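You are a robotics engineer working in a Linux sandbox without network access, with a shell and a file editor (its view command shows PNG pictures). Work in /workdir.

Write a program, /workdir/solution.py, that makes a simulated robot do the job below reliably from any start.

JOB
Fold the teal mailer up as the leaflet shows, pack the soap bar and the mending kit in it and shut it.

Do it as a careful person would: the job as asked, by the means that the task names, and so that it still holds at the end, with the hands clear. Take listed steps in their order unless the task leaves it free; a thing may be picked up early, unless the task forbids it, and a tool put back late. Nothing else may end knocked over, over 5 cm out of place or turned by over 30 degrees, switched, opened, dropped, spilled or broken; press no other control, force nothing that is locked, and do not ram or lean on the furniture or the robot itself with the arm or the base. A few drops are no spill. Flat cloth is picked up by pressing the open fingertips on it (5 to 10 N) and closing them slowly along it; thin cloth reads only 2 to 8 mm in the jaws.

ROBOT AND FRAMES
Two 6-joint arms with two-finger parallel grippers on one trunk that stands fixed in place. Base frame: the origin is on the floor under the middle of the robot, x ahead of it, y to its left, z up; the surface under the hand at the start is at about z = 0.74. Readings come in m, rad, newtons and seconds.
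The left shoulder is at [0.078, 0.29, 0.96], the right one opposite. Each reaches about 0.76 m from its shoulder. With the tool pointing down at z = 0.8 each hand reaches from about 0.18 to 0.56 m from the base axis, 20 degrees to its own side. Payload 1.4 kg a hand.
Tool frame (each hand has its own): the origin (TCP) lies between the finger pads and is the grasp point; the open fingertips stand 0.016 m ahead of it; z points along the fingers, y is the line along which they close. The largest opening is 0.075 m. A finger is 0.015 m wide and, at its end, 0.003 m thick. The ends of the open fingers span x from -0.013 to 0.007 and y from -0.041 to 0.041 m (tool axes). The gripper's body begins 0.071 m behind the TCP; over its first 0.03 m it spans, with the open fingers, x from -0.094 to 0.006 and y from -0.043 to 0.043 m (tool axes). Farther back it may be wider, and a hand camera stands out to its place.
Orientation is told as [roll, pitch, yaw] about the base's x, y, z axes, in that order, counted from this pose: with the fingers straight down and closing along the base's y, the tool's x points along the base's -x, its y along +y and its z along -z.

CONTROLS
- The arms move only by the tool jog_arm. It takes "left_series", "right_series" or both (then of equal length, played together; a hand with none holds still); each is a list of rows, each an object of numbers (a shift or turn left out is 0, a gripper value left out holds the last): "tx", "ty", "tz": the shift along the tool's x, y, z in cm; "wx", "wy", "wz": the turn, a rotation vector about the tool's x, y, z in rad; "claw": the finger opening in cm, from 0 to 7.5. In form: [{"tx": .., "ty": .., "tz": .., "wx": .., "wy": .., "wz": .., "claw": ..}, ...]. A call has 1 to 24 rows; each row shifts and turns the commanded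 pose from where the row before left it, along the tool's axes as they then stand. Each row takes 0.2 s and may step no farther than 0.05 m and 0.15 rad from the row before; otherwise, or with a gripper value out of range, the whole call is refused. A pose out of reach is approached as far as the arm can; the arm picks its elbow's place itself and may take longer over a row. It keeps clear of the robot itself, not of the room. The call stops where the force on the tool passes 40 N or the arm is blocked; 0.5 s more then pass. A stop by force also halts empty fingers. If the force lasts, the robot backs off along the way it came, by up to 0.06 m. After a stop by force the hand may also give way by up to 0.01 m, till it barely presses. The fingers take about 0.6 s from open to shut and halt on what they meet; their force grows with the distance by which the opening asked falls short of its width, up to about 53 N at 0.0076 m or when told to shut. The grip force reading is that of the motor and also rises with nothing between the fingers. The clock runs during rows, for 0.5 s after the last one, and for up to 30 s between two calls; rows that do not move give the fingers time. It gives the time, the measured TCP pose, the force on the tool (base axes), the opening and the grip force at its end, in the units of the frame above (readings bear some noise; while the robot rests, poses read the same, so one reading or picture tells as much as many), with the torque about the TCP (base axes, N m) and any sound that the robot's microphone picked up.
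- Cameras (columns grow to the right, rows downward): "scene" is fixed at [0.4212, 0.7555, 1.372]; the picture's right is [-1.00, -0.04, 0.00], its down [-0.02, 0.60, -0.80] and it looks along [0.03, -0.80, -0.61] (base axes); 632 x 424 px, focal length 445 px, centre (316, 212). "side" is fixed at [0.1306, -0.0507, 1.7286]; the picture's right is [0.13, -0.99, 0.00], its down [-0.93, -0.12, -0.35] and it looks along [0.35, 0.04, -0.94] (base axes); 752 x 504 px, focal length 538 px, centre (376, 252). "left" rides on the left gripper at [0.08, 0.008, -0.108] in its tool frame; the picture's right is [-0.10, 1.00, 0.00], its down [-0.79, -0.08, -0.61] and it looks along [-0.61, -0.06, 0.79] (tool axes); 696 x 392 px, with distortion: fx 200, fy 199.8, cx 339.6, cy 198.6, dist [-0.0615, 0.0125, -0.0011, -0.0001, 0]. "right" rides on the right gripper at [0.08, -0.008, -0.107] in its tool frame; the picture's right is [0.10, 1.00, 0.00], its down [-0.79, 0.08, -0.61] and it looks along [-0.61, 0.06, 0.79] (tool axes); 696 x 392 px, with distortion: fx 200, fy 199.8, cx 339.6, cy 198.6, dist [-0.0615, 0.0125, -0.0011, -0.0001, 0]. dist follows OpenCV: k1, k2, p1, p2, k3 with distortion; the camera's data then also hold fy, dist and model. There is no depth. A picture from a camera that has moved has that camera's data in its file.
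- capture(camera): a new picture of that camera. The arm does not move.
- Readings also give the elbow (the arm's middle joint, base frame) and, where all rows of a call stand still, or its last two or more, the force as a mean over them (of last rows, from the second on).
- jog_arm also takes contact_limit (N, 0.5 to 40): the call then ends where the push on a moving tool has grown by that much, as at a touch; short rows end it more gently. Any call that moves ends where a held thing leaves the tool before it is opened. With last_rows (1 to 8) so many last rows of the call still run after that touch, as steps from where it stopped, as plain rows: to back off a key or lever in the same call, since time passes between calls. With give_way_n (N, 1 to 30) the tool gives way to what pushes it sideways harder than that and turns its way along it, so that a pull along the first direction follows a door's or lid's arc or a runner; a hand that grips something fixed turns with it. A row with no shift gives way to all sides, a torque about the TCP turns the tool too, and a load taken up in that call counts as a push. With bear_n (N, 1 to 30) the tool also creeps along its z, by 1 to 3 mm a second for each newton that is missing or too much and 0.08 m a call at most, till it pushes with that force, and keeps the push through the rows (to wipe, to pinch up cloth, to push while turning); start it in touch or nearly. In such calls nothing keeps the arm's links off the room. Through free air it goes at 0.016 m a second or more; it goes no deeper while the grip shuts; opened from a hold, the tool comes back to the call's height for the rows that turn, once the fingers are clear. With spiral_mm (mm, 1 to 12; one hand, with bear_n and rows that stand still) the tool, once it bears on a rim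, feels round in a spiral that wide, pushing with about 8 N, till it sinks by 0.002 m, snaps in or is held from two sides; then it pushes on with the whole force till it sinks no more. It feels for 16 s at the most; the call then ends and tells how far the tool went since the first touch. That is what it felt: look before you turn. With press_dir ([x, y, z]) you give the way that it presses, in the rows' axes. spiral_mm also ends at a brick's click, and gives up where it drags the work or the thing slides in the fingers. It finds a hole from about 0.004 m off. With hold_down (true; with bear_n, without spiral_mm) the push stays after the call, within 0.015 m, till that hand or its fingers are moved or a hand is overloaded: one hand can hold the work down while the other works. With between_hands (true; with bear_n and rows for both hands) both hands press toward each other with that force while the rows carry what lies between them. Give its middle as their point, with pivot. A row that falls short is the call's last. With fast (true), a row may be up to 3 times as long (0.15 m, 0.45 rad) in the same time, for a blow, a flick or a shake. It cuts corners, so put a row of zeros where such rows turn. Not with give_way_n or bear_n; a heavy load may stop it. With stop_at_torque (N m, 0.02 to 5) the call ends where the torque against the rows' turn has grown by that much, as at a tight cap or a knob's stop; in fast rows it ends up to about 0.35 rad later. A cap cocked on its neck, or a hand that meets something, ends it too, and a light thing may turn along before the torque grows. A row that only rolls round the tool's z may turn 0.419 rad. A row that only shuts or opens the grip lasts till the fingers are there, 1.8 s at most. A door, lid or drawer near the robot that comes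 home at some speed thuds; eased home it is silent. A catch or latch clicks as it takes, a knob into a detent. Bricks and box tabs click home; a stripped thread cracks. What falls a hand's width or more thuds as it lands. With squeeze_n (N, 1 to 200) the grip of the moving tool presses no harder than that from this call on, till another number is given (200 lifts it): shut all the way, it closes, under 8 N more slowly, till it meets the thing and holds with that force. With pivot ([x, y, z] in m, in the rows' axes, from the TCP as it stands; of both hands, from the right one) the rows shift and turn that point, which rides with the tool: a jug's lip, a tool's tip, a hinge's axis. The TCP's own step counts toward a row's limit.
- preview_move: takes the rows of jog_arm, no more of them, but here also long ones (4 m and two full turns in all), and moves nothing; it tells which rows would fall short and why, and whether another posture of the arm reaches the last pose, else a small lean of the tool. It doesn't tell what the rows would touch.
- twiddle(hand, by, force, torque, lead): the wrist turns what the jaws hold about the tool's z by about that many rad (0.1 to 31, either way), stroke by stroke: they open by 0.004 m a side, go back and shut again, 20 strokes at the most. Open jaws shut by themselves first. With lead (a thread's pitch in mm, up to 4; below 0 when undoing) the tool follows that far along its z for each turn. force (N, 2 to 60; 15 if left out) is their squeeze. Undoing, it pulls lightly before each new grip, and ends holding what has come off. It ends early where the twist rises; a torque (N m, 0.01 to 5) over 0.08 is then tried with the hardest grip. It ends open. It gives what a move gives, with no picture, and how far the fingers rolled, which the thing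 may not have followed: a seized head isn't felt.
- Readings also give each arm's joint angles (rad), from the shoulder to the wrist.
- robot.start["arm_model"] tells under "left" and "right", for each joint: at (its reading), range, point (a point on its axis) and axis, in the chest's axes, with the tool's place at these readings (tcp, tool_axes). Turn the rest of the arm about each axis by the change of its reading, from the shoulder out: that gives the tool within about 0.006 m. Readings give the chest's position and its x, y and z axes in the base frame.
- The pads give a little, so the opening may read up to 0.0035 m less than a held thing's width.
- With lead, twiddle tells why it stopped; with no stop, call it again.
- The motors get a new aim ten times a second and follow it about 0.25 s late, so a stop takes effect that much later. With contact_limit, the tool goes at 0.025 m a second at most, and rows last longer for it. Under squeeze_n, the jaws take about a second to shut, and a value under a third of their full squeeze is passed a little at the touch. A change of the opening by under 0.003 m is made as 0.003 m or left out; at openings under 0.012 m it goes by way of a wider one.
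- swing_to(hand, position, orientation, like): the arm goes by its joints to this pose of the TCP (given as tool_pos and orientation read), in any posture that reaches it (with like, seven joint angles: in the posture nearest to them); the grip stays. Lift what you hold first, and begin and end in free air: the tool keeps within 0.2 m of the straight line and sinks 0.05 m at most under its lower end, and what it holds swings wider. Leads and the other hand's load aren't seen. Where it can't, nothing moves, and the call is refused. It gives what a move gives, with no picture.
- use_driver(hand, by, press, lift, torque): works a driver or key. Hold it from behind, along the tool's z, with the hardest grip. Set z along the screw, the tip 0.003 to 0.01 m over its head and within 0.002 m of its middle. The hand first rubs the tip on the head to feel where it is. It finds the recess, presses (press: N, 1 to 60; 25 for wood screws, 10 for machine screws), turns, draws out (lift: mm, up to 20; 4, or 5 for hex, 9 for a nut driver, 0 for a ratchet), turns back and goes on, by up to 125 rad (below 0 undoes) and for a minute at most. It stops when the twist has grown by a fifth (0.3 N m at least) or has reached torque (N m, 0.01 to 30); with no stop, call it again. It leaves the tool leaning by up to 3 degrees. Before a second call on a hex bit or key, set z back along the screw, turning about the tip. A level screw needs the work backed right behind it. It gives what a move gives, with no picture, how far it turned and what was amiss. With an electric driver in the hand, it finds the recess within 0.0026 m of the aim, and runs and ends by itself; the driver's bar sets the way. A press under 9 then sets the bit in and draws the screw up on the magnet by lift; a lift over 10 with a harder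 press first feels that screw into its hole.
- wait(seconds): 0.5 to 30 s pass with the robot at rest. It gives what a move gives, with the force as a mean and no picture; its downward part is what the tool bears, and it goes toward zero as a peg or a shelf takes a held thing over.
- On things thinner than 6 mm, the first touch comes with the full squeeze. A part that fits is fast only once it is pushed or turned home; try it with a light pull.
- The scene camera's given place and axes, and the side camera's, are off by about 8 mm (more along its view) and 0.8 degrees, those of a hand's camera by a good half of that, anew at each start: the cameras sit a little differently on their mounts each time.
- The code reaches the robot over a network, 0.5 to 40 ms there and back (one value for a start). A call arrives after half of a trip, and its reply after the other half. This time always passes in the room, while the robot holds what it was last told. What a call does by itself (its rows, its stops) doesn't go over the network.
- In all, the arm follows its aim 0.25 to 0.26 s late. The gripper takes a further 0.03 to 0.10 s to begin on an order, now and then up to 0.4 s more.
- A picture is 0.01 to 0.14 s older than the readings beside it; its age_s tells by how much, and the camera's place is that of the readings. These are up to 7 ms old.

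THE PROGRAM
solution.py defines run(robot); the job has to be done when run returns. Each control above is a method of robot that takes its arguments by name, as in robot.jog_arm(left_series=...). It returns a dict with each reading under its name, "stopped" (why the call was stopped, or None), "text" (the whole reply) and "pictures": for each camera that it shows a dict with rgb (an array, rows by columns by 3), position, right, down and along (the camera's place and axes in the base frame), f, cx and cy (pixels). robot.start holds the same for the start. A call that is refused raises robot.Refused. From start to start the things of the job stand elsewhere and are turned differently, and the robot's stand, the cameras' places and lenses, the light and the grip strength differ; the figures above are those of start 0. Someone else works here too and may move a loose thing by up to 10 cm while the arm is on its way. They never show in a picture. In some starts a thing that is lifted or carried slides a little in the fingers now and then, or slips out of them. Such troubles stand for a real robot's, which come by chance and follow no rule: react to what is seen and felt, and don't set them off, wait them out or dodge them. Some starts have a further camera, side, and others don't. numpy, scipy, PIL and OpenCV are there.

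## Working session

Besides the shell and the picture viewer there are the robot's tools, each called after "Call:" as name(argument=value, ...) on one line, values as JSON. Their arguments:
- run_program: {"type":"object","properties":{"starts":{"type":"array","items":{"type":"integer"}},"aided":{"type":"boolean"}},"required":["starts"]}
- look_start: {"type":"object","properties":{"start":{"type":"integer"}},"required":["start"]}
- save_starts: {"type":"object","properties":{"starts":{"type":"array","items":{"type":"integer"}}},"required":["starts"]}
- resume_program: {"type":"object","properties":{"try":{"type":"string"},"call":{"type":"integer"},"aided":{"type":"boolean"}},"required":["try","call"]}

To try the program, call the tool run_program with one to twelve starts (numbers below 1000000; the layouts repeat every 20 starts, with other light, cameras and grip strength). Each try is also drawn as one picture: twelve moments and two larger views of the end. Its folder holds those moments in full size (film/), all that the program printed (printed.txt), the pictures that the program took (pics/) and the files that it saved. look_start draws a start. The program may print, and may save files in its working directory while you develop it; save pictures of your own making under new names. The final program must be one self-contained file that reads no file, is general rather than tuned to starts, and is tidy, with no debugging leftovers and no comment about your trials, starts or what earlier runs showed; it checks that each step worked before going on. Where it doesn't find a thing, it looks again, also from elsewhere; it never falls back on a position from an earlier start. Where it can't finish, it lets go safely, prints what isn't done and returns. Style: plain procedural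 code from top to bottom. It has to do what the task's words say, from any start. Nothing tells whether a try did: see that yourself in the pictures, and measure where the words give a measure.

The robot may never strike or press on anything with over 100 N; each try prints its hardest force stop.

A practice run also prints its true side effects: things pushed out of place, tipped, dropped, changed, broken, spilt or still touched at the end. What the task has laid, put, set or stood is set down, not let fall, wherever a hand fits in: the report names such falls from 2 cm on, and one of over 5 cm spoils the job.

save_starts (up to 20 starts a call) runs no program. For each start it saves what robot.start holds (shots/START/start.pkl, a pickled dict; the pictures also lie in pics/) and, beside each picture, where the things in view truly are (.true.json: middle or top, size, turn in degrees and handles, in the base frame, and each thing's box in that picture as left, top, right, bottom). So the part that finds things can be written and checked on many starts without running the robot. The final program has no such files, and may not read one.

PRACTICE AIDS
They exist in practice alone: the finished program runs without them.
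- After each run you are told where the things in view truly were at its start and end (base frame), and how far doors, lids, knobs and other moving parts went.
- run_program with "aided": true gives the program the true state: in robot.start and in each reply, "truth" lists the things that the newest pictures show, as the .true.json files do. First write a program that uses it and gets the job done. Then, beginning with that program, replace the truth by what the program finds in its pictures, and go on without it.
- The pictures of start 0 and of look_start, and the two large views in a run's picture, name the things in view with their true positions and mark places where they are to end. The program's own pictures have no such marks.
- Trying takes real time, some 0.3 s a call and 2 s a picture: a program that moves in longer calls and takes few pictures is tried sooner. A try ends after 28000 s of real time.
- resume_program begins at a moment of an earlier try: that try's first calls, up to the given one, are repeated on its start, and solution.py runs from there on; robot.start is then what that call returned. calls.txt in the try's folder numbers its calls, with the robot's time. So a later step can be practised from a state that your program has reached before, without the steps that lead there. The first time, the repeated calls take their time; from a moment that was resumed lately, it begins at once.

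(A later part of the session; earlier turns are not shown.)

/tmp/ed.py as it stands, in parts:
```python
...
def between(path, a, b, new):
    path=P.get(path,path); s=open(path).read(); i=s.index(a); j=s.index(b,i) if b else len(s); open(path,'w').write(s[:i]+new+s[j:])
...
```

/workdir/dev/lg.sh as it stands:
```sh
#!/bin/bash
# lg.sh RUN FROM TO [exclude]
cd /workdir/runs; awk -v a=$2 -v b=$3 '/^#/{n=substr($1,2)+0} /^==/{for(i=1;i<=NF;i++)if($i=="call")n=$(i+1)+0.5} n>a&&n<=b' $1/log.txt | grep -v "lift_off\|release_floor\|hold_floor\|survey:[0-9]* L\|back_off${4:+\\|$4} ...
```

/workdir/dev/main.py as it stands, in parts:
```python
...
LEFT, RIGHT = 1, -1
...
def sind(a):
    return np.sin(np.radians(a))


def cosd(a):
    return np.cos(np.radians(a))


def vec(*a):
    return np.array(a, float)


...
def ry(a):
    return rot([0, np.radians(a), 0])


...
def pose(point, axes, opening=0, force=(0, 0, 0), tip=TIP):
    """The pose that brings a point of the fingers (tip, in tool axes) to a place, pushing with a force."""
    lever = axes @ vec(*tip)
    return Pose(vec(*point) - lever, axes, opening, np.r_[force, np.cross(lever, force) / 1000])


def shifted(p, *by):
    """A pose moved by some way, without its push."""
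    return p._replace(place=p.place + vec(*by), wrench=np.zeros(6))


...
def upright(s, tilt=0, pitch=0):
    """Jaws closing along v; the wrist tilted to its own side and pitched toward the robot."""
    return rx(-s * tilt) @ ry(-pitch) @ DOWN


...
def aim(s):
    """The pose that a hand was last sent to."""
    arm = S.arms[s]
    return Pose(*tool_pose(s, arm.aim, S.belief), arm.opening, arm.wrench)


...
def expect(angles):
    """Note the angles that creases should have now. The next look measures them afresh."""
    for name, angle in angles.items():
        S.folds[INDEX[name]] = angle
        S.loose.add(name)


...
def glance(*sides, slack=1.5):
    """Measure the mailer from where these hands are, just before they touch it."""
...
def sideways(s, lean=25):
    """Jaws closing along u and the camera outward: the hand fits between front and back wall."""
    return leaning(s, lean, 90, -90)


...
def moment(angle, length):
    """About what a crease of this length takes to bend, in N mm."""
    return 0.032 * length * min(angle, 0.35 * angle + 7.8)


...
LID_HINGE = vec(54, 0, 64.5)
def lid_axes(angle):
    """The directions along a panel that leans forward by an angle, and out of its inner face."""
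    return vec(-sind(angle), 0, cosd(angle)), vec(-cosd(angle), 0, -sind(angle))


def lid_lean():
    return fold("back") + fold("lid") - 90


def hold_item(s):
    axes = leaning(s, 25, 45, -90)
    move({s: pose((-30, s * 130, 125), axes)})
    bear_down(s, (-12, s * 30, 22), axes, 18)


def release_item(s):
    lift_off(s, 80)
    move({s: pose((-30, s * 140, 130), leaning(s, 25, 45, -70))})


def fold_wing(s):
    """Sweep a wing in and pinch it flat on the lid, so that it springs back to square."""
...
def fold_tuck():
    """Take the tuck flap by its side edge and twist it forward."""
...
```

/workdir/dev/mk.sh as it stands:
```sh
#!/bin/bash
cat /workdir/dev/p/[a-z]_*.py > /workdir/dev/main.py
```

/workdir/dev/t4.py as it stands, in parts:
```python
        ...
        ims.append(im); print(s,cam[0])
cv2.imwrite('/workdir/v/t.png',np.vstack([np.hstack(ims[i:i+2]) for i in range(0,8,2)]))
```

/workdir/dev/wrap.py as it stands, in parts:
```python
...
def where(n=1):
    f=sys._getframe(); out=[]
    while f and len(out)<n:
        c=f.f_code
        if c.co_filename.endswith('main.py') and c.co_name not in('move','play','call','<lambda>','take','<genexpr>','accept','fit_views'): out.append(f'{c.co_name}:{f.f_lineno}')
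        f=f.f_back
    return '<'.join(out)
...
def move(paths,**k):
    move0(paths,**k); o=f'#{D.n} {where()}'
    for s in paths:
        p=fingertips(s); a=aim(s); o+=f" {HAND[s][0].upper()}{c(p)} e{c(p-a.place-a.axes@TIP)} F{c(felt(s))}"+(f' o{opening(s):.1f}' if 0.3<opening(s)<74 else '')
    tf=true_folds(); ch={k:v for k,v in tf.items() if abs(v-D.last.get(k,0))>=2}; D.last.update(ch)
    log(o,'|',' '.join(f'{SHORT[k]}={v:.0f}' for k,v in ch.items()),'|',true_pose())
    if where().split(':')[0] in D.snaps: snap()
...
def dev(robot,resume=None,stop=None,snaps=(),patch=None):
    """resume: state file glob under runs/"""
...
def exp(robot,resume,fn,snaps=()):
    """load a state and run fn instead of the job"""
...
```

```bash
cd /workdir/dev; ./lg.sh 095_start7 15 62; ls /workdir/runs/095_start4 | head -50 | tr '\n' ' '
```

```text
#16 LOOK calibrate:839 352/374 at 309,27,10 d-2,1,-1 err -2,6,1,0 |  
#16 LOOK calibrate:839 501/541 at 310,27,10 d0,0,0 err -3,6,1,0 |  
#16 LOOK calibrate:839 498/531 at 309,28,10 d-1,0,0 err -2,6,1,0 |  
#16 LOOK calibrate:839 330/331 at 309,28,10 d0,0,0 err -3,5,1,0 |  
#21 LOOK survey:786 613/672 at 310,28,10 d0,0,0 err -3,6,1,0 |  
== making room by the mending kit call 21 t=23
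#22 pick_up:1315 R-51,-294,106 e-4,1,-4 F0,0,2 | -3,6,1,0
#23 ITEM mending kit 0.012 315,-271,81 err 2,-6,-1
#24 pick_up:1315 R-51,-295,60 e-3,1,0 F0,0,-1 | -3,6,1,0
#25 ITEM mending kit 0.008 273,-254,80 err 15,-10,0
#26 pick_up:1315 R-87,-272,60 e-2,-1,0 F0,0,0 | -3,6,1,0
#27 ITEM mending kit 0.012 227,-237,78 err 1,-4,0
#28 ! pick_up:1315 right hand out of reach, approached as far as the arm can: row 2 (row 2: the arm would meet the robot's body; short by 0.006 m and
#28 pick_up:1315 R-123,-251,59 e5,-5,-1 F0,1,-4 | -3,6,1,0
#29 ITEM mending kit 0.016 227,-237,78 err 1,-4,0
#30 ! pick_up:1325 right hand out of reach, approached as far as the arm can: row 1 (row 1: the arm would meet the robot's body; short by 0.012 m and
#30 pick_up:1325 R-124,-250,58 e4,-4,53 F20,17,-93 | -3,6,1,0
#31 pick_up:1327 R-124,-251,58 e4,-4,53 F20,17,-93 | -3,6,1,0
#32 carry:1304 R-116,-250,78 e12,-4,58 F22,16,-87 | -3,6,1,0
PRINT Trouble with making room by the mending kit: the mending kit is not in the fingers.
#43 LOOK survey:786<recover:1533 623/672 at 310,28,10 d0,0,0 err -3,6,1,0 |  
#43 REVIEW 624/672 |  3.5s
== making room by the mending kit call 43 t=47
#44 pick_up:1315 R-126,-248,110 e0,1,0 F0,0,0 | -3,6,1,0
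#45 ITEM mending kit 0.015 228,-238,77 err 2,-5,-1
#46 ! pick_up:1315 right hand out of reach, approached as far as the arm can: row 3 (row 3: the arm would meet the robot's body; short by 0.012 m and
#46 pick_up:1315 R-127,-248,71 e0,0,11 F4,3,-16 | -3,6,1,0
#47 ITEM mending kit 0.018 228,-237,77 err 2,-4,-1
#48 ! pick_up:1325 right hand out of reach, approached as far as the arm can: row 1 (row 1: the arm would meet the robot's body; short by 0.008 m and
#48 pick_up:1325 R-128,-248,71 e-1,-1,66 F23,18,-101 | -3,6,1,0
#49 pick_up:1327 R-130,-249,69 e-4,-2,64 F22,18,-100 | -3,6,1,0
#50 carry:1304 R-122,-248,86 e5,-1,66 F23,17,-92 | -3,6,1,0
PRINT Trouble with making room by the mending kit: the mending kit is not in the fingers.
#61 LOOK survey:786<recover:1533 624/676 at 310,28,10 d0,0,0 err -3,6,1,0 |  
#61 REVIEW 624/678 |  4.0s
== making room by the mending kit call 61 t=72
#62 pick_up:1315 R-128,-248,110 e-1,0,0 F0,0,-1 | -3,6,1,0
calls.txt film film.png item_021_11.pkl item_021_12.pkl item_021_13.pkl item_021_14.pkl item_023_15.pkl item_025_16.pkl item_271_108.pkl item_271_109.pkl item_273_110.pkl item_275_111.pkl item_282_113.pkl item_292_117.pkl item_292_118.pkl item_294_119.pkl item_296_120.pkl item_303_122.pkl log.txt look_004_01.pkl look_016_02.pkl look_016_03.pkl look_016_04.pkl look_016_05.pkl look_021_06.pkl look_036_17.pkl look_039_22.pkl look_046_23.pkl look_049_28.pkl look_056_29.pkl look_059_34.pkl look_064_35.pkl look_067_40.pkl look_084_41.pkl look_088_46.pkl look_099_47.pkl look_102_52.pkl look_109_53.pkl look_114_58.pkl look_127_59.pkl look_132_64.pkl look_142_65.pkl look_147_70.pkl look_160_71.pkl look_165_76.pkl look_183_77.pkl look_188_82.pkl look_202_83.pkl look_213_84.pkl 
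```

```bash
cd /workdir/dev; grep -n "^def " st.py | tr '\n' ' '; echo; awk '/^def (fold_)?wing/,/^def tuck|^def fold_tuck/' st.py | head -90; ls /workdir/runs/095_start4/film
```

```text
2:def Z(f): return (0,0,-f) 3:def chain(*a,s=1): 8:def drag(x0,y0=0,yaw=0): 19:def squeeze_inner(top=75): 28:def ipose(s,back=0,o=30,t=52): 30:def one(s,path,**k): return go(**{H[s<0]:path},**k) 31:def pinch_inner(s): 36:def pit(s,a,d=(0,0,0),o=0): 38:def press(s,uv,R,F=14,via=60): 41:def unpress(s,dz=50): 43:def crease(al,L): return 6.4e-2*L*min(al,0.35*al+7.8) 44:def lidpush(al,r=68,v=50,t=68,p=0,off=8,k=0,rad=0): 48:def back_wall(): 64:def move(x0,y0=0,yaw=0,u=-28,v=68,R=lambda s:T(s,20,6),N=4.5): 76:def fedge(u,z,F=(0,0),o=40,t=10): return W([u,40,z],lean(1,t,0,-90),o,(F[0],0,F[1]),(0,-o/2,16)) 77:def farc(a,N,r=61): return fedge(-54-r*cd(a),r*sd(a),(N*cd(a),-N*sd(a))) 78:def fpush(al,r=52,k=0.45,off=5,t=42): 81:def twist(a,o=0): return turn(ipose(-1,0,o),[-54,0,0],Ry(-a)) 83:def front_wall(): 93:def front_wall2(): 100:def earpose(s,sg,b,dl=20,r=36,h=28,off=8,t=55,p=0,k=0.5): 104:def ears(s): 112:def earpt(dl,b=76,l=38,h=52): return np.array([54+h*sd(dl)-l*sd(b)*cd(dl),85+l*cd(b),1.5+h*cd(dl)+l*sd(b)*sd(dl)]) 113:def vpress(s,dl,F=0,dz=0,b=76): 115:def roll(s,o,Tt,tilt,w=None,d=42,F=(0,0),p=22,u=-8): 120:def repush(): 131:def vhold(s,dl): 135:def side(s): 143:def vp(s,dl,F=0,dz=0,o=None,t=50,b=78,l=36,du=0,sp=0): 145:def tq(h): return (g.q[h]-g.b[h]-qmeas(h))[5]*10 146:def vhold(s,dl,du=0): 154:def bpress(al,F,r=50,v=45,t=30,off=4,p=0): 157:def fpress(al,F,r=52,off=4,t=42): 160:def front_wall2(): 166:def ears(s,h=20): 174:def nudge(s): 182:def ears(s,h=19,which=(-1,1)): 192:def earhold(s,u=5): 196:def finish(s): 201:def ears(s,which=(1,-1),top=(160,150)): 213:def side(s): 223:def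 lidf(la): return np.array([54,0,64.5]),np.array([-sd(la),0,cd(la)]),np.array([-cd(la),0,-sd(la)]) 224:def wingpose(s,b,la=-15,r=40,o=0,k=0.5,az=70,a=62,off=3,ho=None): 227:def tuckpose(s,la,ta,o=0,az=55,r=28,v=40,F=(0,0,0),back=0): 230:def closepose(s,la,ta,o=0,p=20,r=42,v=20,F=(0,0,0)): 233:def slide(x0,y0=0,yaw=0,N=4): 241:def pack(s): 250:def wing(s): 258:def itemhold(s): 261:def itemfree(s): unpress(s,80); one(s,W([-20,s*170,140],T(s,20,22),0),quiet=True) 262:def wing(s): 270:def tuck(s): 276:def tuck(s): 282:def tpush(s,la,ta,Ml=0,Mt=0,o=0,p=25,r=42,v=22,off=2,az=0): 286:def wallhold(s,z=68,f=0,t=25,u=0,o=50): return W([u,s*84,z],lean(s,t,90,90),o,Z(f),(6,0,16)) 287:def lpush(s,la,F=0,r=75,v=42,off=2,az=35,p=8): 289:def corner(s,la,ta,r=38,p=25,az=20,v=10,k=1,o=None): 295:def shutpose(s,la,F,r=80,o=75,p=25,az=20,v=10): 
def wingpose(s,b,la=-15,r=40,o=0,k=0.5,az=70,a=62,off=3,ho=None):
    O,e,n=lidf(la); out=np.array([0,s,0]); d=cd(b)*out+sd(b)*n; m=-sd(b)*out+cd(b)*n
    return W(O+a*e+77*out+r*d-off*m,Ry(-(la if ho is None else ho))@lean(s,az,90,-90),o,k*crease(max(b,0),95)/r*m,(0,-s*o/2,16))
def tuckpose(s,la,ta,o=0,az=55,r=28,v=40,F=(0,0,0),back=0):
def wing(s):
    Q=lambda *a,**k:wingpose(s,*a,**k); p=Q(-20,-21,k=0,ho=-5)
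    one(s,[shift(p,[-60,s*60,10])+(0,),shift(p,[0,s*40,0])+(0,),p],quiet=True)
    one(s,[Q(10,-18,ho=-8),Q(30,-14,ho=-10),Q(50,-12,o=20),Q(70,-12,o=45),Q(90,-14,o=56)],v=50,w=0.3,tag='w90'); snap('scene')
    one(s,[Q(110,-16,o=56),Q(130,-18,o=50),Q(145,-18,o=42,k=0.3)],v=50,w=0.3,tag='w145')
    p=Q(172,-18,o=6,r=33,k=0,off=0); one(s,p[:2]+(30,),v=30,tag='w'); one(s,p[:2]+(0,),hold=3,tag='pinch'); snap('scene')
    one(s,[Q(145,-18,o=42,k=0.2),Q(130,-18,o=50,k=0.2),Q(110,-18,o=56,k=0.1),Q(85,-18,o=56,k=0)],v=30,tag='ease')
    p=des(H[s<0]); one(s,[shift(p,[0,s*60,10]),W([-20,s*170,140],T(s,20,22),0)],quiet=True)
def itemhold(s):
    R=lean(s,25,45,-90); one(s,[W([-15,s*60,110],R,0),W([-12,s*30,80],R,0),W([-12,s*30,35],R,0)],quiet=True)
    one(s,[W([-12,s*30,22],R,0),W([-12,s*30,22],R,0,Z(18))],v=40,w=0.3,tag='hold')
def itemfree(s): unpress(s,80); one(s,W([-20,s*170,140],T(s,20,22),0),quiet=True)
def wing(s):
    l0=g.truth['lid']['now']
    Q=lambda *a,**k:wingpose(s,*a,**dict(dict(r=42,a=57,k=0.65),**k)); p=Q(-20,min(l0,-10),k=0,ho=-5)
    one(s,[shift(p,[-60,s*60,10])+(0,),shift(p,[0,s*40,0])+(0,),p],quiet=True)
    one(s,[Q(b,la,o=o) for b,la,o in((10,-8,0),(25,2,0),(45,8,20),(70,7,50),(90,3,60),(105,-3,58),(120,-8,50),(135,-10,42))],v=50,w=0.3,tag='w135')
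    p=Q(172,-10,o=6,r=35,k=0,off=0); one(s,p[:2]+(30,),v=30,tag='w'); one(s,p[:2]+(0,),hold=3,tag='pinch')
    one(s,[Q(145,-10,o=42,k=0.2),Q(130,-10,o=52,k=0.2),Q(110,-10,o=60,k=0.1),Q(85,-10,o=60,k=0)],v=30,tag='ease')
    p=des(H[s<0]); one(s,[shift(p,[0,s*60,10]),W([-20,s*170,140],T(s,20,22),0)],quiet=True)
def tuck(s):
00_0s.png
01_32s.png
02_54s.png
03_93s.png
04_141s.png
05_178s.png
06_259s.png
07_320s.png
08_448s.png
09_615s.png
10_686s.png
11_770s.png
```

```bash
cd /workdir/dev; cat lk.py; ls /workdir/runs/095_start4/look_3*; ls /workdir/runs/095_start4/pics | tail -20 | tr '\n' ' '; cat geo.py | head -60
```

```text
"""reload saved looks"""
import sys, glob, pickle, numpy as np, cv2, main as M, draw
from main import *
np.set_printoptions(suppress=True,precision=1,linewidth=220)
def remake(v):
    S.reply=S.reply
    rj=M.read_joints; M.read_joints=lambda s:v.joints
    w=make_view(dict(rgb=v.rgb,f=v.f,cx=v.centre[0],cy=v.centre[1],position=v.given[0]/1000,right=v.given[1][:,0],down=v.given[1][:,1],along=v.given[1][:,2]),v.side)
    M.read_joints=rj; return w
def load(run,n,kind='look'):
    f=sorted(glob.glob(f'/workdir/runs/{run}*/{kind}_{n:03d}_*.pkl'))[0] if isinstance(n,int) else n
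    d=pickle.load(open(f,'rb')); vars(S).update(d['state']); d['views']=[remake(v) for v in d['views']]; return d
def true_folds(d):
    f=d['folds'].copy()
    for k,v in d['tf'].items(): f[INDEX[k]]=v
    return f
if __name__=='__main__':
    ims=[]
    for a in sys.argv[2:]:
        d=load(sys.argv[1],int(a.rstrip('t'))); f=fit_views(d['views'],d['start'],d['slack'],d['loose'])
        for v,cam in zip(d['views'],fitted_cameras(f)): ims.append((a,draw.overlay(v,cam,true_folds(d) if a.endswith('t') else f.folds,z=3)))
    draw.sheet(ims,cols=2,w=760,h=480)
/workdir/runs/095_start4/look_302_121.pkl
/workdir/runs/095_start4/look_313_123.pkl
/workdir/runs/095_start4/look_317_124.pkl
/workdir/runs/095_start4/look_329_125.pkl
/workdir/runs/095_start4/look_333_126.pkl
/workdir/runs/095_start4/look_345_127.pkl
/workdir/runs/095_start4/look_349_128.pkl
/workdir/runs/095_start4/look_361_129.pkl
/workdir/runs/095_start4/look_365_130.pkl
/workdir/runs/095_start4/look_377_131.pkl
/workdir/runs/095_start4/look_380_132.pkl
/workdir/runs/095_start4/look_387_133.pkl
/workdir/runs/095_start4/look_391_134.pkl
413_left.json 413_left.png 425_left.json 425_left.png 426_right.json 426_right.png 428_left.json 428_left.png 429_right.json 429_right.png 436_left.json 436_left.png 437_right.json 437_right.png 441_left.json 441_left.png 452_left.json 452_left.png 453_right.json 453_right.png from lib import *
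from scipy.spatial import ConvexHull
import itertools
def box(x,y,z): return np.array(list(itertools.product(x,y,z)),float)
def gripper(o,s):
    a=o/2; parts={}
    for k in (1,-1):
        parts[f'f{k}']=np.vstack([box((-9,6),(k*a,k*(a+3)),(16,)),box((-22,6),(k*a,k*(a+8)),(-12,))])
        parts[f'g{k}']=np.vstack([box((-22,6),(k*a,k*(a+8)),(-12,)),box((-92,6),(k*a,k*(a+17)),(-60,-71))])
    parts['body']=box((-94,6),(-43,43),(-71,-101))
    parts['wrist']=np.array([[-44+33*cd(t),33*sd(t),z] for t in range(0,360,45) for z in(-101,-220)])
    parts['cam']=box((72,102),(8*s-14,8*s+14),(-103,-135))
    parts['stick']=np.vstack([box((0,),(-12,12),(-122,-132)),box((80,),(8*s-8,8*s+8),(-122,-132))])
    return parts
def hexa(pts): return np.array(pts,float)
def panels(a):
    """name -> (outline in flat coordinates, R, t)"""
    def hinge(par,p,ax,deg):
        R0,t0=par; R=rv(D(deg)*np.array(ax,float)); p=np.array(p,float)
        return R0@R,R0@(p-R@p)+t0
    I=(np.eye(3),np.zeros(3)); A=lambda k:a.get(k,0); out={}
    def add(k,poly,fr): out[k]=(np.array([(u,v,1.5) for u,v in poly]),*fr); return fr
    rect=lambda u0,u1,v0,v1:[(u0,v0),(u1,v0),(u1,v1),(u0,v1)]
    add('base',rect(-54,54,-88,88),I)
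    f=add('F',rect(-116.5,-54,-85,85),hinge(I,(-54,0,1.5),(0,1,0),A('F')))
    b=add('B',rect(54,117,-85,85),hinge(I,(54,0,1.5),(0,-1,0),A('B')))
    l=add('lid',rect(117,222,-77,77),hinge(b,(117,0,1.5),(0,-1,0),A('lid')))
    add('tuck',[(222,-72.5),(259,-72.5),(273,-67),(279,-53),(279,53),(273,67),(259,72.5),(222,72.5)],hinge(l,(222,0,1.5),(0,-1,0),A('tuck')))
    for s,S in((1,'L'),(-1,'R')):
        m=lambda p:[(u,s*v) for u,v in p]; ax=(s,0,0)
        ear=[(58,85),(114,85),(113.5,110),(99,135),(61,135),(58,132)]
        add(S+'be',m(ear),hinge(b,(0,s*85,1.5),ax,A(S+'be')))
        add(S+'fe',m([(-u,v) for u,v in ear]),hinge(f,(0,s*85,1.5),ax,A(S+'fe')))
        add(S+'w',m([(120,77),(124.5,95),(132,105),(143,115),(164,131),(197,131),(215.5,77)]),hinge(l,(0,s*77,1.5),ax,A(S+'w')))
        o=add(S+'o',m(rect(-55.5,55.5,88,151.4)),hinge(I,(0,s*88,1.5),ax,A(S+'o')))
        t=add(S+'t',m(rect(-52,52,151.4,158)),hinge(o,(0,s*151.4,1.5),ax,A(S+'t')))
        add(S+'i',m([(-51.5,158),(51.5,158),(48.5,220),(-48.5,220)]),hinge(t,(0,s*158,1.5),ax,A(S+'i')))
    return out
def cloud(a,step=4):
    out={}
    for k,(poly,R,t) in panels(a).items():
        lo,hi=poly.min(0),poly.max(0); U,V=np.meshgrid(np.linspace(lo[0],hi[0],int((hi[0]-lo[0])/step)+2),np.linspace(lo[1],hi[1],int((hi[1]-lo[1])/step)+2))
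        p=np.c_[U.ravel(),V.ravel()]; eq=ConvexHull(poly[:,:2]).equations; p=p[(p@eq[:,:2].T+eq[:,2]).max(1)<0.01]
        out[k]=np.c_[p,np.full(len(p),1.5)]@R.T+t
    return out
def clear(pose,o,s,a,lim=12):
    res=[]; m={}; C=cloud(a)
    for n,v in gripper(o,s).items():
        w=v@pose[1].T+pose[0]; eq=ConvexHull(w).equations
        if w[:,2].min()<lim and n[0]!='f': res.append(f'{n}/table {w[:,2].min():.0f}')
        for k,p in C.items():
            d=(p@eq[:,:3].T+eq[:,3]).max(1).min()-1.5
            if d<lim: m[n[0] if n[0] in 'fg' else n,k]=min(d,m.get((n[0] if n[0] in 'fg' else n,k),99))
    return ', '.join(res+[f'{n}/{k} {d:.0f}' for (n,k),d in m.items()])
def apart(pl,ol,pr,or_):
    best=(1e9,'')
    for n,v in gripper(ol,1).items():
        w=v@pl[1].T+pl[0]
        for m,x in gripper(or_,-1).items():
            y=x@pr[1].T+pr[0]; dd=(w[:,None]-y[None]).reshape(-1,3); d=ConvexHull(dd).equations[:,3].max()
```

```bash
cd /workdir/dev; cat > /workdir/solution.py <<'EOF'
import sys; sys.path.insert(0,'/workdir/dev')
from wrap import *
import wrap
def fn():
    m0=M.move
    def mv(paths,**k):
        if all(isinstance(p,list) for p in paths.values()) and len(paths)==1 and where().startswith('fold_wing'):
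            (s,ps),=paths.items()
            for p in ps: m0({s:p},**k)
        else: m0(paths,**k)
    M.move=mv
    M.fold_wing(LEFT)
def run(robot): exp(robot,'095_start4/state_313.pkl',fn,snaps=('fold_wing',))
EOF
grep -n "w135\|pinch\|ease" /workdir/runs/079*/log.txt | tail -8 | cut -c1-200; python lk.py 095_start4 317t 329t
```

```text
(no output)
```

Call:
resume_program(try="runs/095_start4", call=313, aided=true)

```text
start 4: the program ran to its end; ended at 600 s after 44 calls; force stops 0; side effects: none; picture: runs/096_start4/film.png
truly, at the start (base frame, m): teal mailer middle [0.276, 0.015, 0.741], turned -106.0 degrees; soap bar middle [0.396, 0.37, 0.749], turned -13.0 degrees; teal mailer inside top [0.28, 0.014, 0.743], turned -106.0 degrees; mending kit middle [0.326, -0.274, 0.749], turned -30.0 degrees; teal mailer left wall top middle [0.319, 0.164, 0.741], turned to 0.0 degrees (shut 90.0, open 0.0); teal mailer left outer wall middle [0.309, 0.13, 0.741], turned to -0.0 degrees (shut 90.0, open 0.0); teal mailer left inner wall middle [0.328, 0.197, 0.741], turned to 0.0 degrees (shut 90.0, open 0.0); teal mailer right outer wall middle [0.244, -0.1, 0.741], turned to -0.0 degrees (shut 90.0, open 0.0); teal mailer left front ear middle [0.225, 0.143, 0.741], turned to -0.0 degrees (shut 90.0, open 0.0); teal mailer right wall top middle [0.234, -0.134, 0.741], turned to 0.0 degrees (shut 90.0, open 0.0); teal mailer right back ear middle [0.328, -0.113, 0.741], turned to 0.0 degrees (shut 90.0, open 0.0); teal mailer right front ear middle [0.166, -0.067, 0.741], turned to -0.0 degrees (shut 90.0, open 0.0); teal mailer back wall middle [0.359, -0.008, 0.741], turned to -0.0 degrees (shut 90.0, open 0.0); teal mailer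 left back ear middle [0.387, 0.097, 0.741], turned to 0.0 degrees (shut 90.0, open 0.0); teal mailer right inner wall middle [0.225, -0.167, 0.741], turned to 0.0 degrees (shut 90.0, open 0.0); teal mailer front wall middle [0.195, 0.038, 0.741], turned to 0.0 degrees (shut 90.0, open 0.0)
truly, at the end (base frame, m): teal mailer middle [0.412, -0.007, 0.741], turned -93.0 degrees; soap bar middle [0.41, 0.024, 0.752], turned -3.0 degrees; teal mailer inside top [0.416, -0.007, 0.743], turned -93.0 degrees; mending kit middle [0.415, -0.037, 0.752], turned -3.0 degrees; teal mailer right wall top middle [0.407, -0.092, 0.805], turned to 81.2 degrees (shut 90.0, open 0.0); teal mailer right lid wing middle [0.478, -0.111, 0.854], turned to -0.2 degrees (shut 90.0, open 0.0); teal mailer right front ear middle [0.377, -0.09, 0.772], turned to 89.5 degrees (shut 90.0, open 0.0); teal mailer right outer wall middle [0.407, -0.095, 0.773], turned to 89.6 degrees (shut 90.0, open 0.0); teal mailer right inner wall middle [0.407, -0.088, 0.775], turned to 98.1 degrees (shut 90.0, open 0.0); teal mailer left lid wing middle [0.484, 0.088, 0.856], turned to 17.1 degrees (shut 90.0, open 0.0); teal mailer right back ear middle [0.437, -0.094, 0.772], turned to 89.5 degrees (shut 90.0, open 0.0); teal mailer left wall top middle [0.417, 0.078, 0.805], turned to 80.7 degrees (shut 90.0, open 0.0); teal mailer left outer wall middle [0.417, 0.081, 0.773], turned to 89.6 degrees (shut 90.0, open 0.0); teal mailer left front ear middle [0.387, 0.08, 0.772], turned to 89.5 degrees (shut 90.0, open 0.0); teal mailer left inner wall middle [0.417, 0.074, 0.775], turned to 98.6 degrees (shut 90.0, open 0.0); teal mailer left back ear middle [0.447, 0.076, 0.772], turned to 89.5 degrees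 (shut 90.0, open 0.0)
truly, parts that move: teal mailer left wall top turns from 90 (shut) to 0 (open) degrees: 0 at the start, 0 to 95.9 on the way, 80.7 at the end; teal mailer left outer wall turns from 90 (shut) to 0 (open) degrees: -0 at the start, -4.6 to 90.4 on the way, 89.6 at the end; teal mailer left inner wall turns from 90 (shut) to 0 (open) degrees: 0 at the start, 0 to 111.4 on the way, 98.6 at the end; teal mailer right outer wall turns from 90 (shut) to 0 (open) degrees: -0 at the start, -0 to 90.4 on the way, 89.6 at the end; teal mailer left front ear turns from 90 (shut) to 0 (open) degrees: -0 at the start, -72.9 to 165.8 on the way, 89.5 at the end; teal mailer right wall top turns from 90 (shut) to 0 (open) degrees: 0 at the start, 0 to 99.3 on the way, 81.2 at the end; teal mailer right back ear turns from 90 (shut) to 0 (open) degrees: 0 at the start, -55.8 to 172 on the way, 89.5 at the end; teal mailer right front ear turns from 90 (shut) to 0 (open) degrees: -0 at the start, -72.9 to 172 on the way, 89.5 at the end
```

```bash
cd /workdir/dev; ./lg.sh 096_start4 313 400; cat > sheet.py <<'EOF'
import sys,glob,cv2,numpy as np
fs=[f for a in sys.argv[2:] for f in sorted(glob.glob(a))]; cols=int(sys.argv[1]); ims=[]
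for f in fs:
    im=cv2.imread(f); h,w=im.shape[:2]; k=1500/cols/w; im=cv2.resize(im,None,fx=k,fy=k,interpolation=cv2.INTER_CUBIC); cv2.putText(im,f.split('/')[-1][:-4],(3,16),0,0.55,(0,0,255),2); ims.append(im)
H=max(i.shape[0] for i in ims); W=max(i.shape[1] for i in ims); out=np.zeros((H*((len(ims)+cols-1)//cols),W*cols,3),np.uint8)
for n,i in enumerate(ims): out[n//cols*H:n//cols*H+i.shape[0],n%cols*W:n%cols*W+i.shape[1]]=i
cv2.imwrite('/workdir/v/t.png',out)
EOF
ls sheet* ; python sheet.py 4 '/workdir/runs/096_start4/snap_3[23]*.png'
```

```text
#314 hold_item:1414 R-30,-131,124 e0,-1,-1 F-1,0,1 | 6,-7,1,-1
#315 bear_down:862 R-13,-31,30 e-1,-1,-3 F-1,0,1 | 6,-7,1,-1
#316 bear_down:863 R-17,-35,18 e-5,-5,-4 F0,0,-18 | 6,-7,1,-1
#317 LOOK glance:800<fold_wing:1433 130/161 at 404,0,-1 d0,0,0 err 6,-6,1,-1 |  
#318 fold_wing:1435 L28,186,123 e-2,0,0 F0,0,0 | 6,-5,1,-1
#320 fold_wing:1435 L89,163,111 e-1,2,-1 F-1,-1,0 | 6,-5,1,-1
#322 fold_wing:1435 L89,117,112 e0,2,0 F0,-1,0 | 6,-5,1,-1
#324 fold_wing:1436 L53,119,121 e-4,0,-1 F0,-1,0 | Lw=26 | 6,-5,1,-1
#326 fold_wing:1436 L33,115,119 e-4,-1,-2 F-1,-1,0 | Lw=39 | 6,-5,1,-1
#328 fold_wing:1436 L19,107,116 e-9,-2,-3 F-1,-2,-1 o20.1 | B=91 Lw=50 | 6,-5,1,-1
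#330 fold_wing:1436 L28,93,119 e-5,-1,-1 F0,-3,0 o49.6 | Lw=40 | 6,-6,1,-1
#332 fold_wing:1436 L37,77,123 e-1,-3,2 F0,-3,0 o59.8 | lid=-13 Lw=25 | 7,-6,1,-2
#334 fold_wing:1436 L46,66,125 e2,-3,3 F0,-2,1 o56.8 | 8,-7,1,-2
#336 fold_wing:1436 L59,53,128 e8,-6,5 F0,0,0 o50.0 | lid=-15 | 8,-7,1,-2
#338 fold_wing:1436 L70,46,127 e13,-4,4 F0,0,-1 o41.8 | 8,-7,1,-2
#340 fold_wing:1440 L69,44,123 e4,2,3 F-1,0,0 o29.9 | 8,-7,1,-2
#342 fold_wing:1441 L70,43,125 e4,1,4 F-1,0,-1 o2.4 | Lw=8 | 8,-7,1,-2
#344 fold_wing:1442 L70,45,125 e7,1,4 F0,-1,-1 o42.2 | lid=-23 | 8,-7,1,-2
#346 fold_wing:1442 L64,48,127 e4,-4,5 F0,1,0 o52.4 | lid=-21 Lw=11 | 8,-7,1,-2
#348 fold_wing:1442 L58,63,127 e0,-2,4 F0,0,0 o60.2 | Lw=17 | 8,-7,1,-2
#350 fold_wing:1442 L57,82,122 e0,-1,0 F0,0,0 o60.2 | 8,-7,1,-2
#352 fold_wing:1443 L55,153,133 e-1,-1,1 F0,0,0 o60.2 | 8,-7,1,-2
#354 fold_wing:1443 L-20,186,140 e0,1,0 F0,0,0 | 8,-7,1,-2
#357 release_item:1420 R-31,-140,129 e-1,0,-1 F0,0,0 | 8,-7,1,-2
== end call 357 t=600
sheet.py
```

View /workdir/v/t.png

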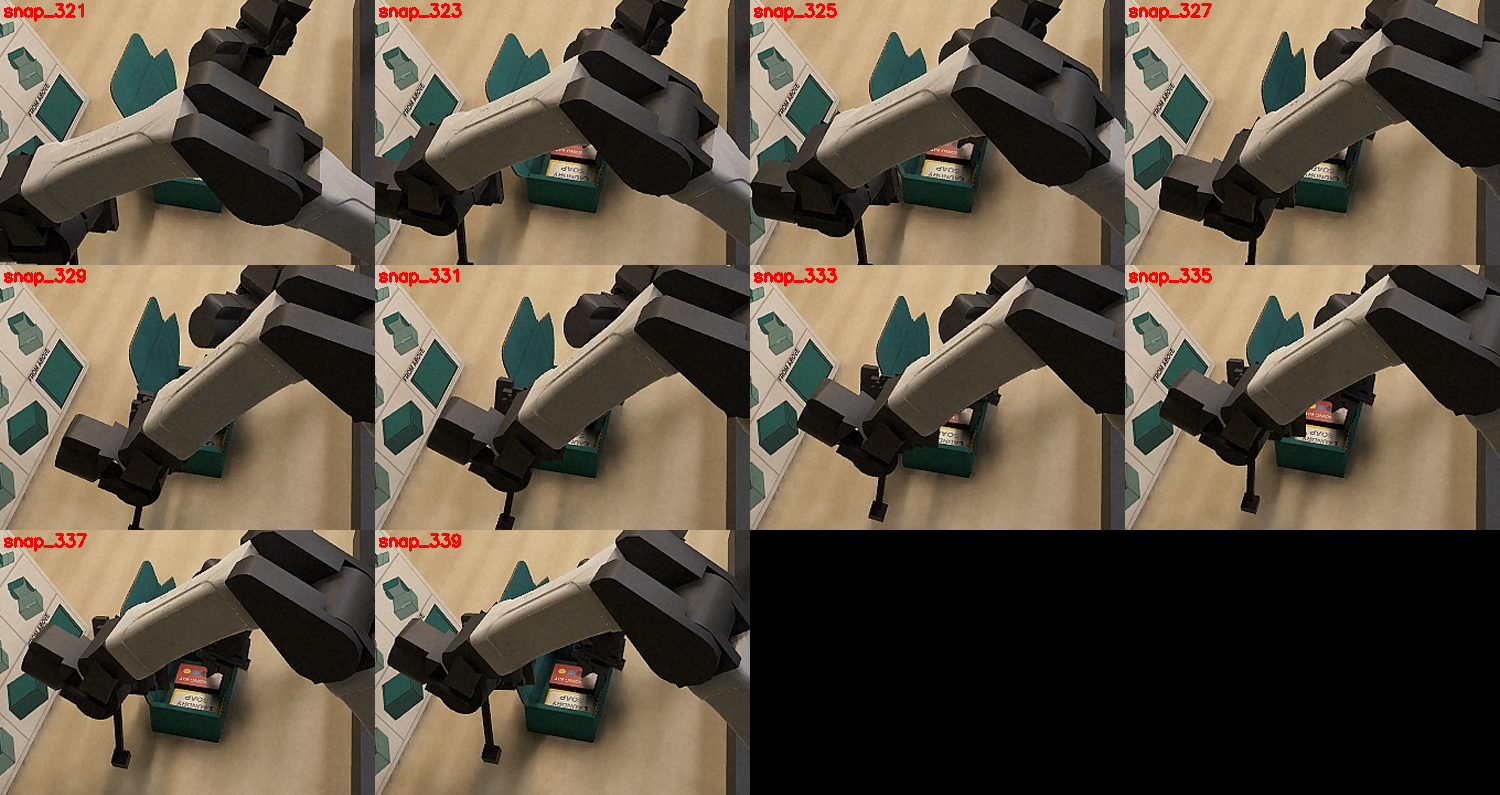

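```bash
cd /workdir/dev; python - <<'EOF'
from ed import *
between('D','def fold_wing(s):','def fold_tuck():','''def fold_wing(s):
    """Sweep a wing in and pinch it flat on the lid, so that it springs back to square."""
    def on_wing(angle, give, claw=58, effort=1.2, radius=36, gap=3):
        """The near fingertip on the wing, with the lid giving way by some degrees."""
        (up, inward), outward = lid_axes(lid + give), vec(0, s, 0)
        along, ahead = cosd(angle) * outward + sind(angle) * inward, cosd(angle) * inward - sind(angle) * outward
        return pose(LID_HINGE + 57 * up + 77 * outward + radius * along - gap * ahead,
                    ry(-max(lid + give, -12)) @ sideways(s, 70), claw,
                    effort * moment(max(angle, 0), 95) / radius * ahead, (0, -s * claw / 2, 16))

    hold_item(-s)
    glance(s)
    lid = lid_lean()
    behind = on_wing(-20, 0)
    move({s: [shifted(behind, -60, s * 80, 10), shifted(behind, 0, s * 50, 0), behind]})
    move({s: [on_wing(*step) for step in ((5, 6), (25, 14), (45, 18), (70, 15), (90, 10), (105, 7, 54), (120, 6, 47), (135, 6, 39))]},
         speed=50, turn=0.3)
    flat = on_wing(172, 6, 6, 0, 34, 0)
    move({s: flat._replace(opening=28)}, speed=30)
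    move({s: flat._replace(opening=0)}, rest=3)
    move({s: [on_wing(145, 6, 39, 0.4), on_wing(130, 6, 47, 0.4), on_wing(110, 6, 54, 0.2), on_wing(80, 6, 58, 0)]}, speed=30)
    move({s: [shifted(aim(s), 0, s * 70, 10), pose((-20, s * 185, 140), upright(s, 25, 15))]})
    release_item(-s)
    expect({("wing", s): 92, "lid": -12})


''')
EOF
./mk.sh; cat ed.py; cat > /workdir/solution.py <<'EOF'
import sys; sys.path.insert(0,'/workdir/dev')
from wrap import *
def run(robot): dev(robot,'095_start4/state_313.pkl')
EOF
```

```text
def sub(path, old, new, count=1):
    path=P.get(path,path); s=open(path).read(); assert s.count(old)>=1, old[:70]; open(path,'w').write(s.replace(old,new,count))
def between(path, a, b, new):
    path=P.get(path,path); s=open(path).read(); i=s.index(a); j=s.index(b,i) if b else len(s); open(path,'w').write(s[:i]+new+s[j:])
P={k:f'/workdir/dev/p/{v}.py' for k,v in dict(A='a_base',B='b_see',C='c_track',D='d_steps',E='e_job').items()}
```

Call:
resume_program(try="runs/095_start4", call=313, aided=true)

```text
start 4: the program ran to its end; ended at 939 s after 157 calls; force stops 0; side effects: none; picture: runs/097_start4/film.png
truly, at the start (base frame, m): teal mailer middle [0.276, 0.015, 0.741], turned -106.0 degrees; soap bar middle [0.396, 0.37, 0.749], turned -13.0 degrees; teal mailer inside top [0.28, 0.014, 0.743], turned -106.0 degrees; mending kit middle [0.326, -0.274, 0.749], turned -30.0 degrees; teal mailer left wall top middle [0.319, 0.164, 0.741], turned to 0.0 degrees (shut 90.0, open 0.0); teal mailer left outer wall middle [0.309, 0.13, 0.741], turned to -0.0 degrees (shut 90.0, open 0.0); teal mailer left inner wall middle [0.328, 0.197, 0.741], turned to 0.0 degrees (shut 90.0, open 0.0); teal mailer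 right outer wall middle [0.244, -0.1, 0.741], turned to -0.0 degrees (shut 90.0, open 0.0); teal mailer left front ear middle [0.225, 0.143, 0.741], turned to -0.0 degrees (shut 90.0, open 0.0); teal mailer right wall top middle [0.234, -0.134, 0.741], turned to 0.0 degrees (shut 90.0, open 0.0); teal mailer right back ear middle [0.328, -0.113, 0.741], turned to 0.0 degrees (shut 90.0, open 0.0); teal mailer right front ear middle [0.166, -0.067, 0.741], turned to -0.0 degrees (shut 90.0, open 0.0); teal mailer back wall middle [0.359, -0.008, 0.741], turned to -0.0 degrees (shut 90.0, open 0.0); teal mailer left back ear middle [0.387, 0.097, 0.741], turned to 0.0 degrees (shut 90.0, open 0.0); teal mailer right inner wall middle [0.225, -0.167, 0.741], turned to 0.0 degrees (shut 90.0, open 0.0); teal mailer front wall middle [0.195, 0.038, 0.741], turned to 0.0 degrees (shut 90.0, open 0.0)
truly, at the end (base frame, m): teal mailer middle [0.419, -0.013, 0.741], turned -87.0 degrees; soap bar middle [0.42, 0.022, 0.752], turned 3.0 degrees; teal mailer inside top [0.423, -0.013, 0.743], turned -87.0 degrees; mending kit middle [0.426, -0.042, 0.752], turned 5.0 degrees; teal mailer left wall top middle [0.414, 0.072, 0.805], turned to 80.9 degrees (shut 90.0, open 0.0); teal mailer right wall top middle [0.424, -0.098, 0.805], turned to 82.1 degrees (shut 90.0, open 0.0); teal mailer left outer wall middle [0.414, 0.076, 0.773], turned to 89.6 degrees (shut 90.0, open 0.0); teal mailer right outer wall middle [0.424, -0.101, 0.773], turned to 89.6 degrees (shut 90.0, open 0.0); teal mailer left inner wall middle [0.414, 0.069, 0.775], turned to 98.4 degrees (shut 90.0, open 0.0); teal mailer left lid wing middle [0.416, 0.064, 0.779], turned to 91.4 degrees (shut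 90.0, open 0.0); teal mailer right lid wing middle [0.425, -0.089, 0.779], turned to 91.2 degrees (shut 90.0, open 0.0); teal mailer right inner wall middle [0.424, -0.094, 0.774], turned to 97.2 degrees (shut 90.0, open 0.0); teal mailer lid middle [0.419, -0.013, 0.802], turned to 91.5 degrees (shut 90.0, open 0.0); teal mailer front wall middle [0.365, -0.016, 0.773], turned to 89.3 degrees (shut 90.0, open 0.0); teal mailer tuck flap middle [0.368, -0.016, 0.772], turned to 88.1 degrees (shut 90.0, open 0.0); teal mailer back wall middle [0.472, -0.01, 0.773], turned to 91.0 degrees (shut 90.0, open 0.0)
truly, parts that move: teal mailer left wall top turns from 90 (shut) to 0 (open) degrees: 0 at the start, 0 to 80.9 on the way, 80.9 at the end; teal mailer left outer wall turns from 90 (shut) to 0 (open) degrees: -0 at the start, -0 to 90.4 on the way, 89.6 at the end; teal mailer left inner wall turns from 90 (shut) to 0 (open) degrees: 0 at the start, 0 to 98.6 on the way, 98.4 at the end; teal mailer right outer wall turns from 90 (shut) to 0 (open) degrees: -0 at the start, -0 to 89.6 on the way, 89.6 at the end; teal mailer left front ear turns from 90 (shut) to 0 (open) degrees: -0 at the start, -0 to -0 on the way, -0 at the end; teal mailer right wall top turns from 90 (shut) to 0 (open) degrees: 0 at the start, 0 to 82.1 on the way, 82.1 at the end; teal mailer right back ear turns from 90 (shut) to 0 (open) degrees: 0 at the start, 0 to 0 on the way, 0 at the end; teal mailer right front ear turns from 90 (shut) to 0 (open) degrees: -0 at the start, -0 to -0 on the way, -0 at the end
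The mailer is folded, packed and shut.
```

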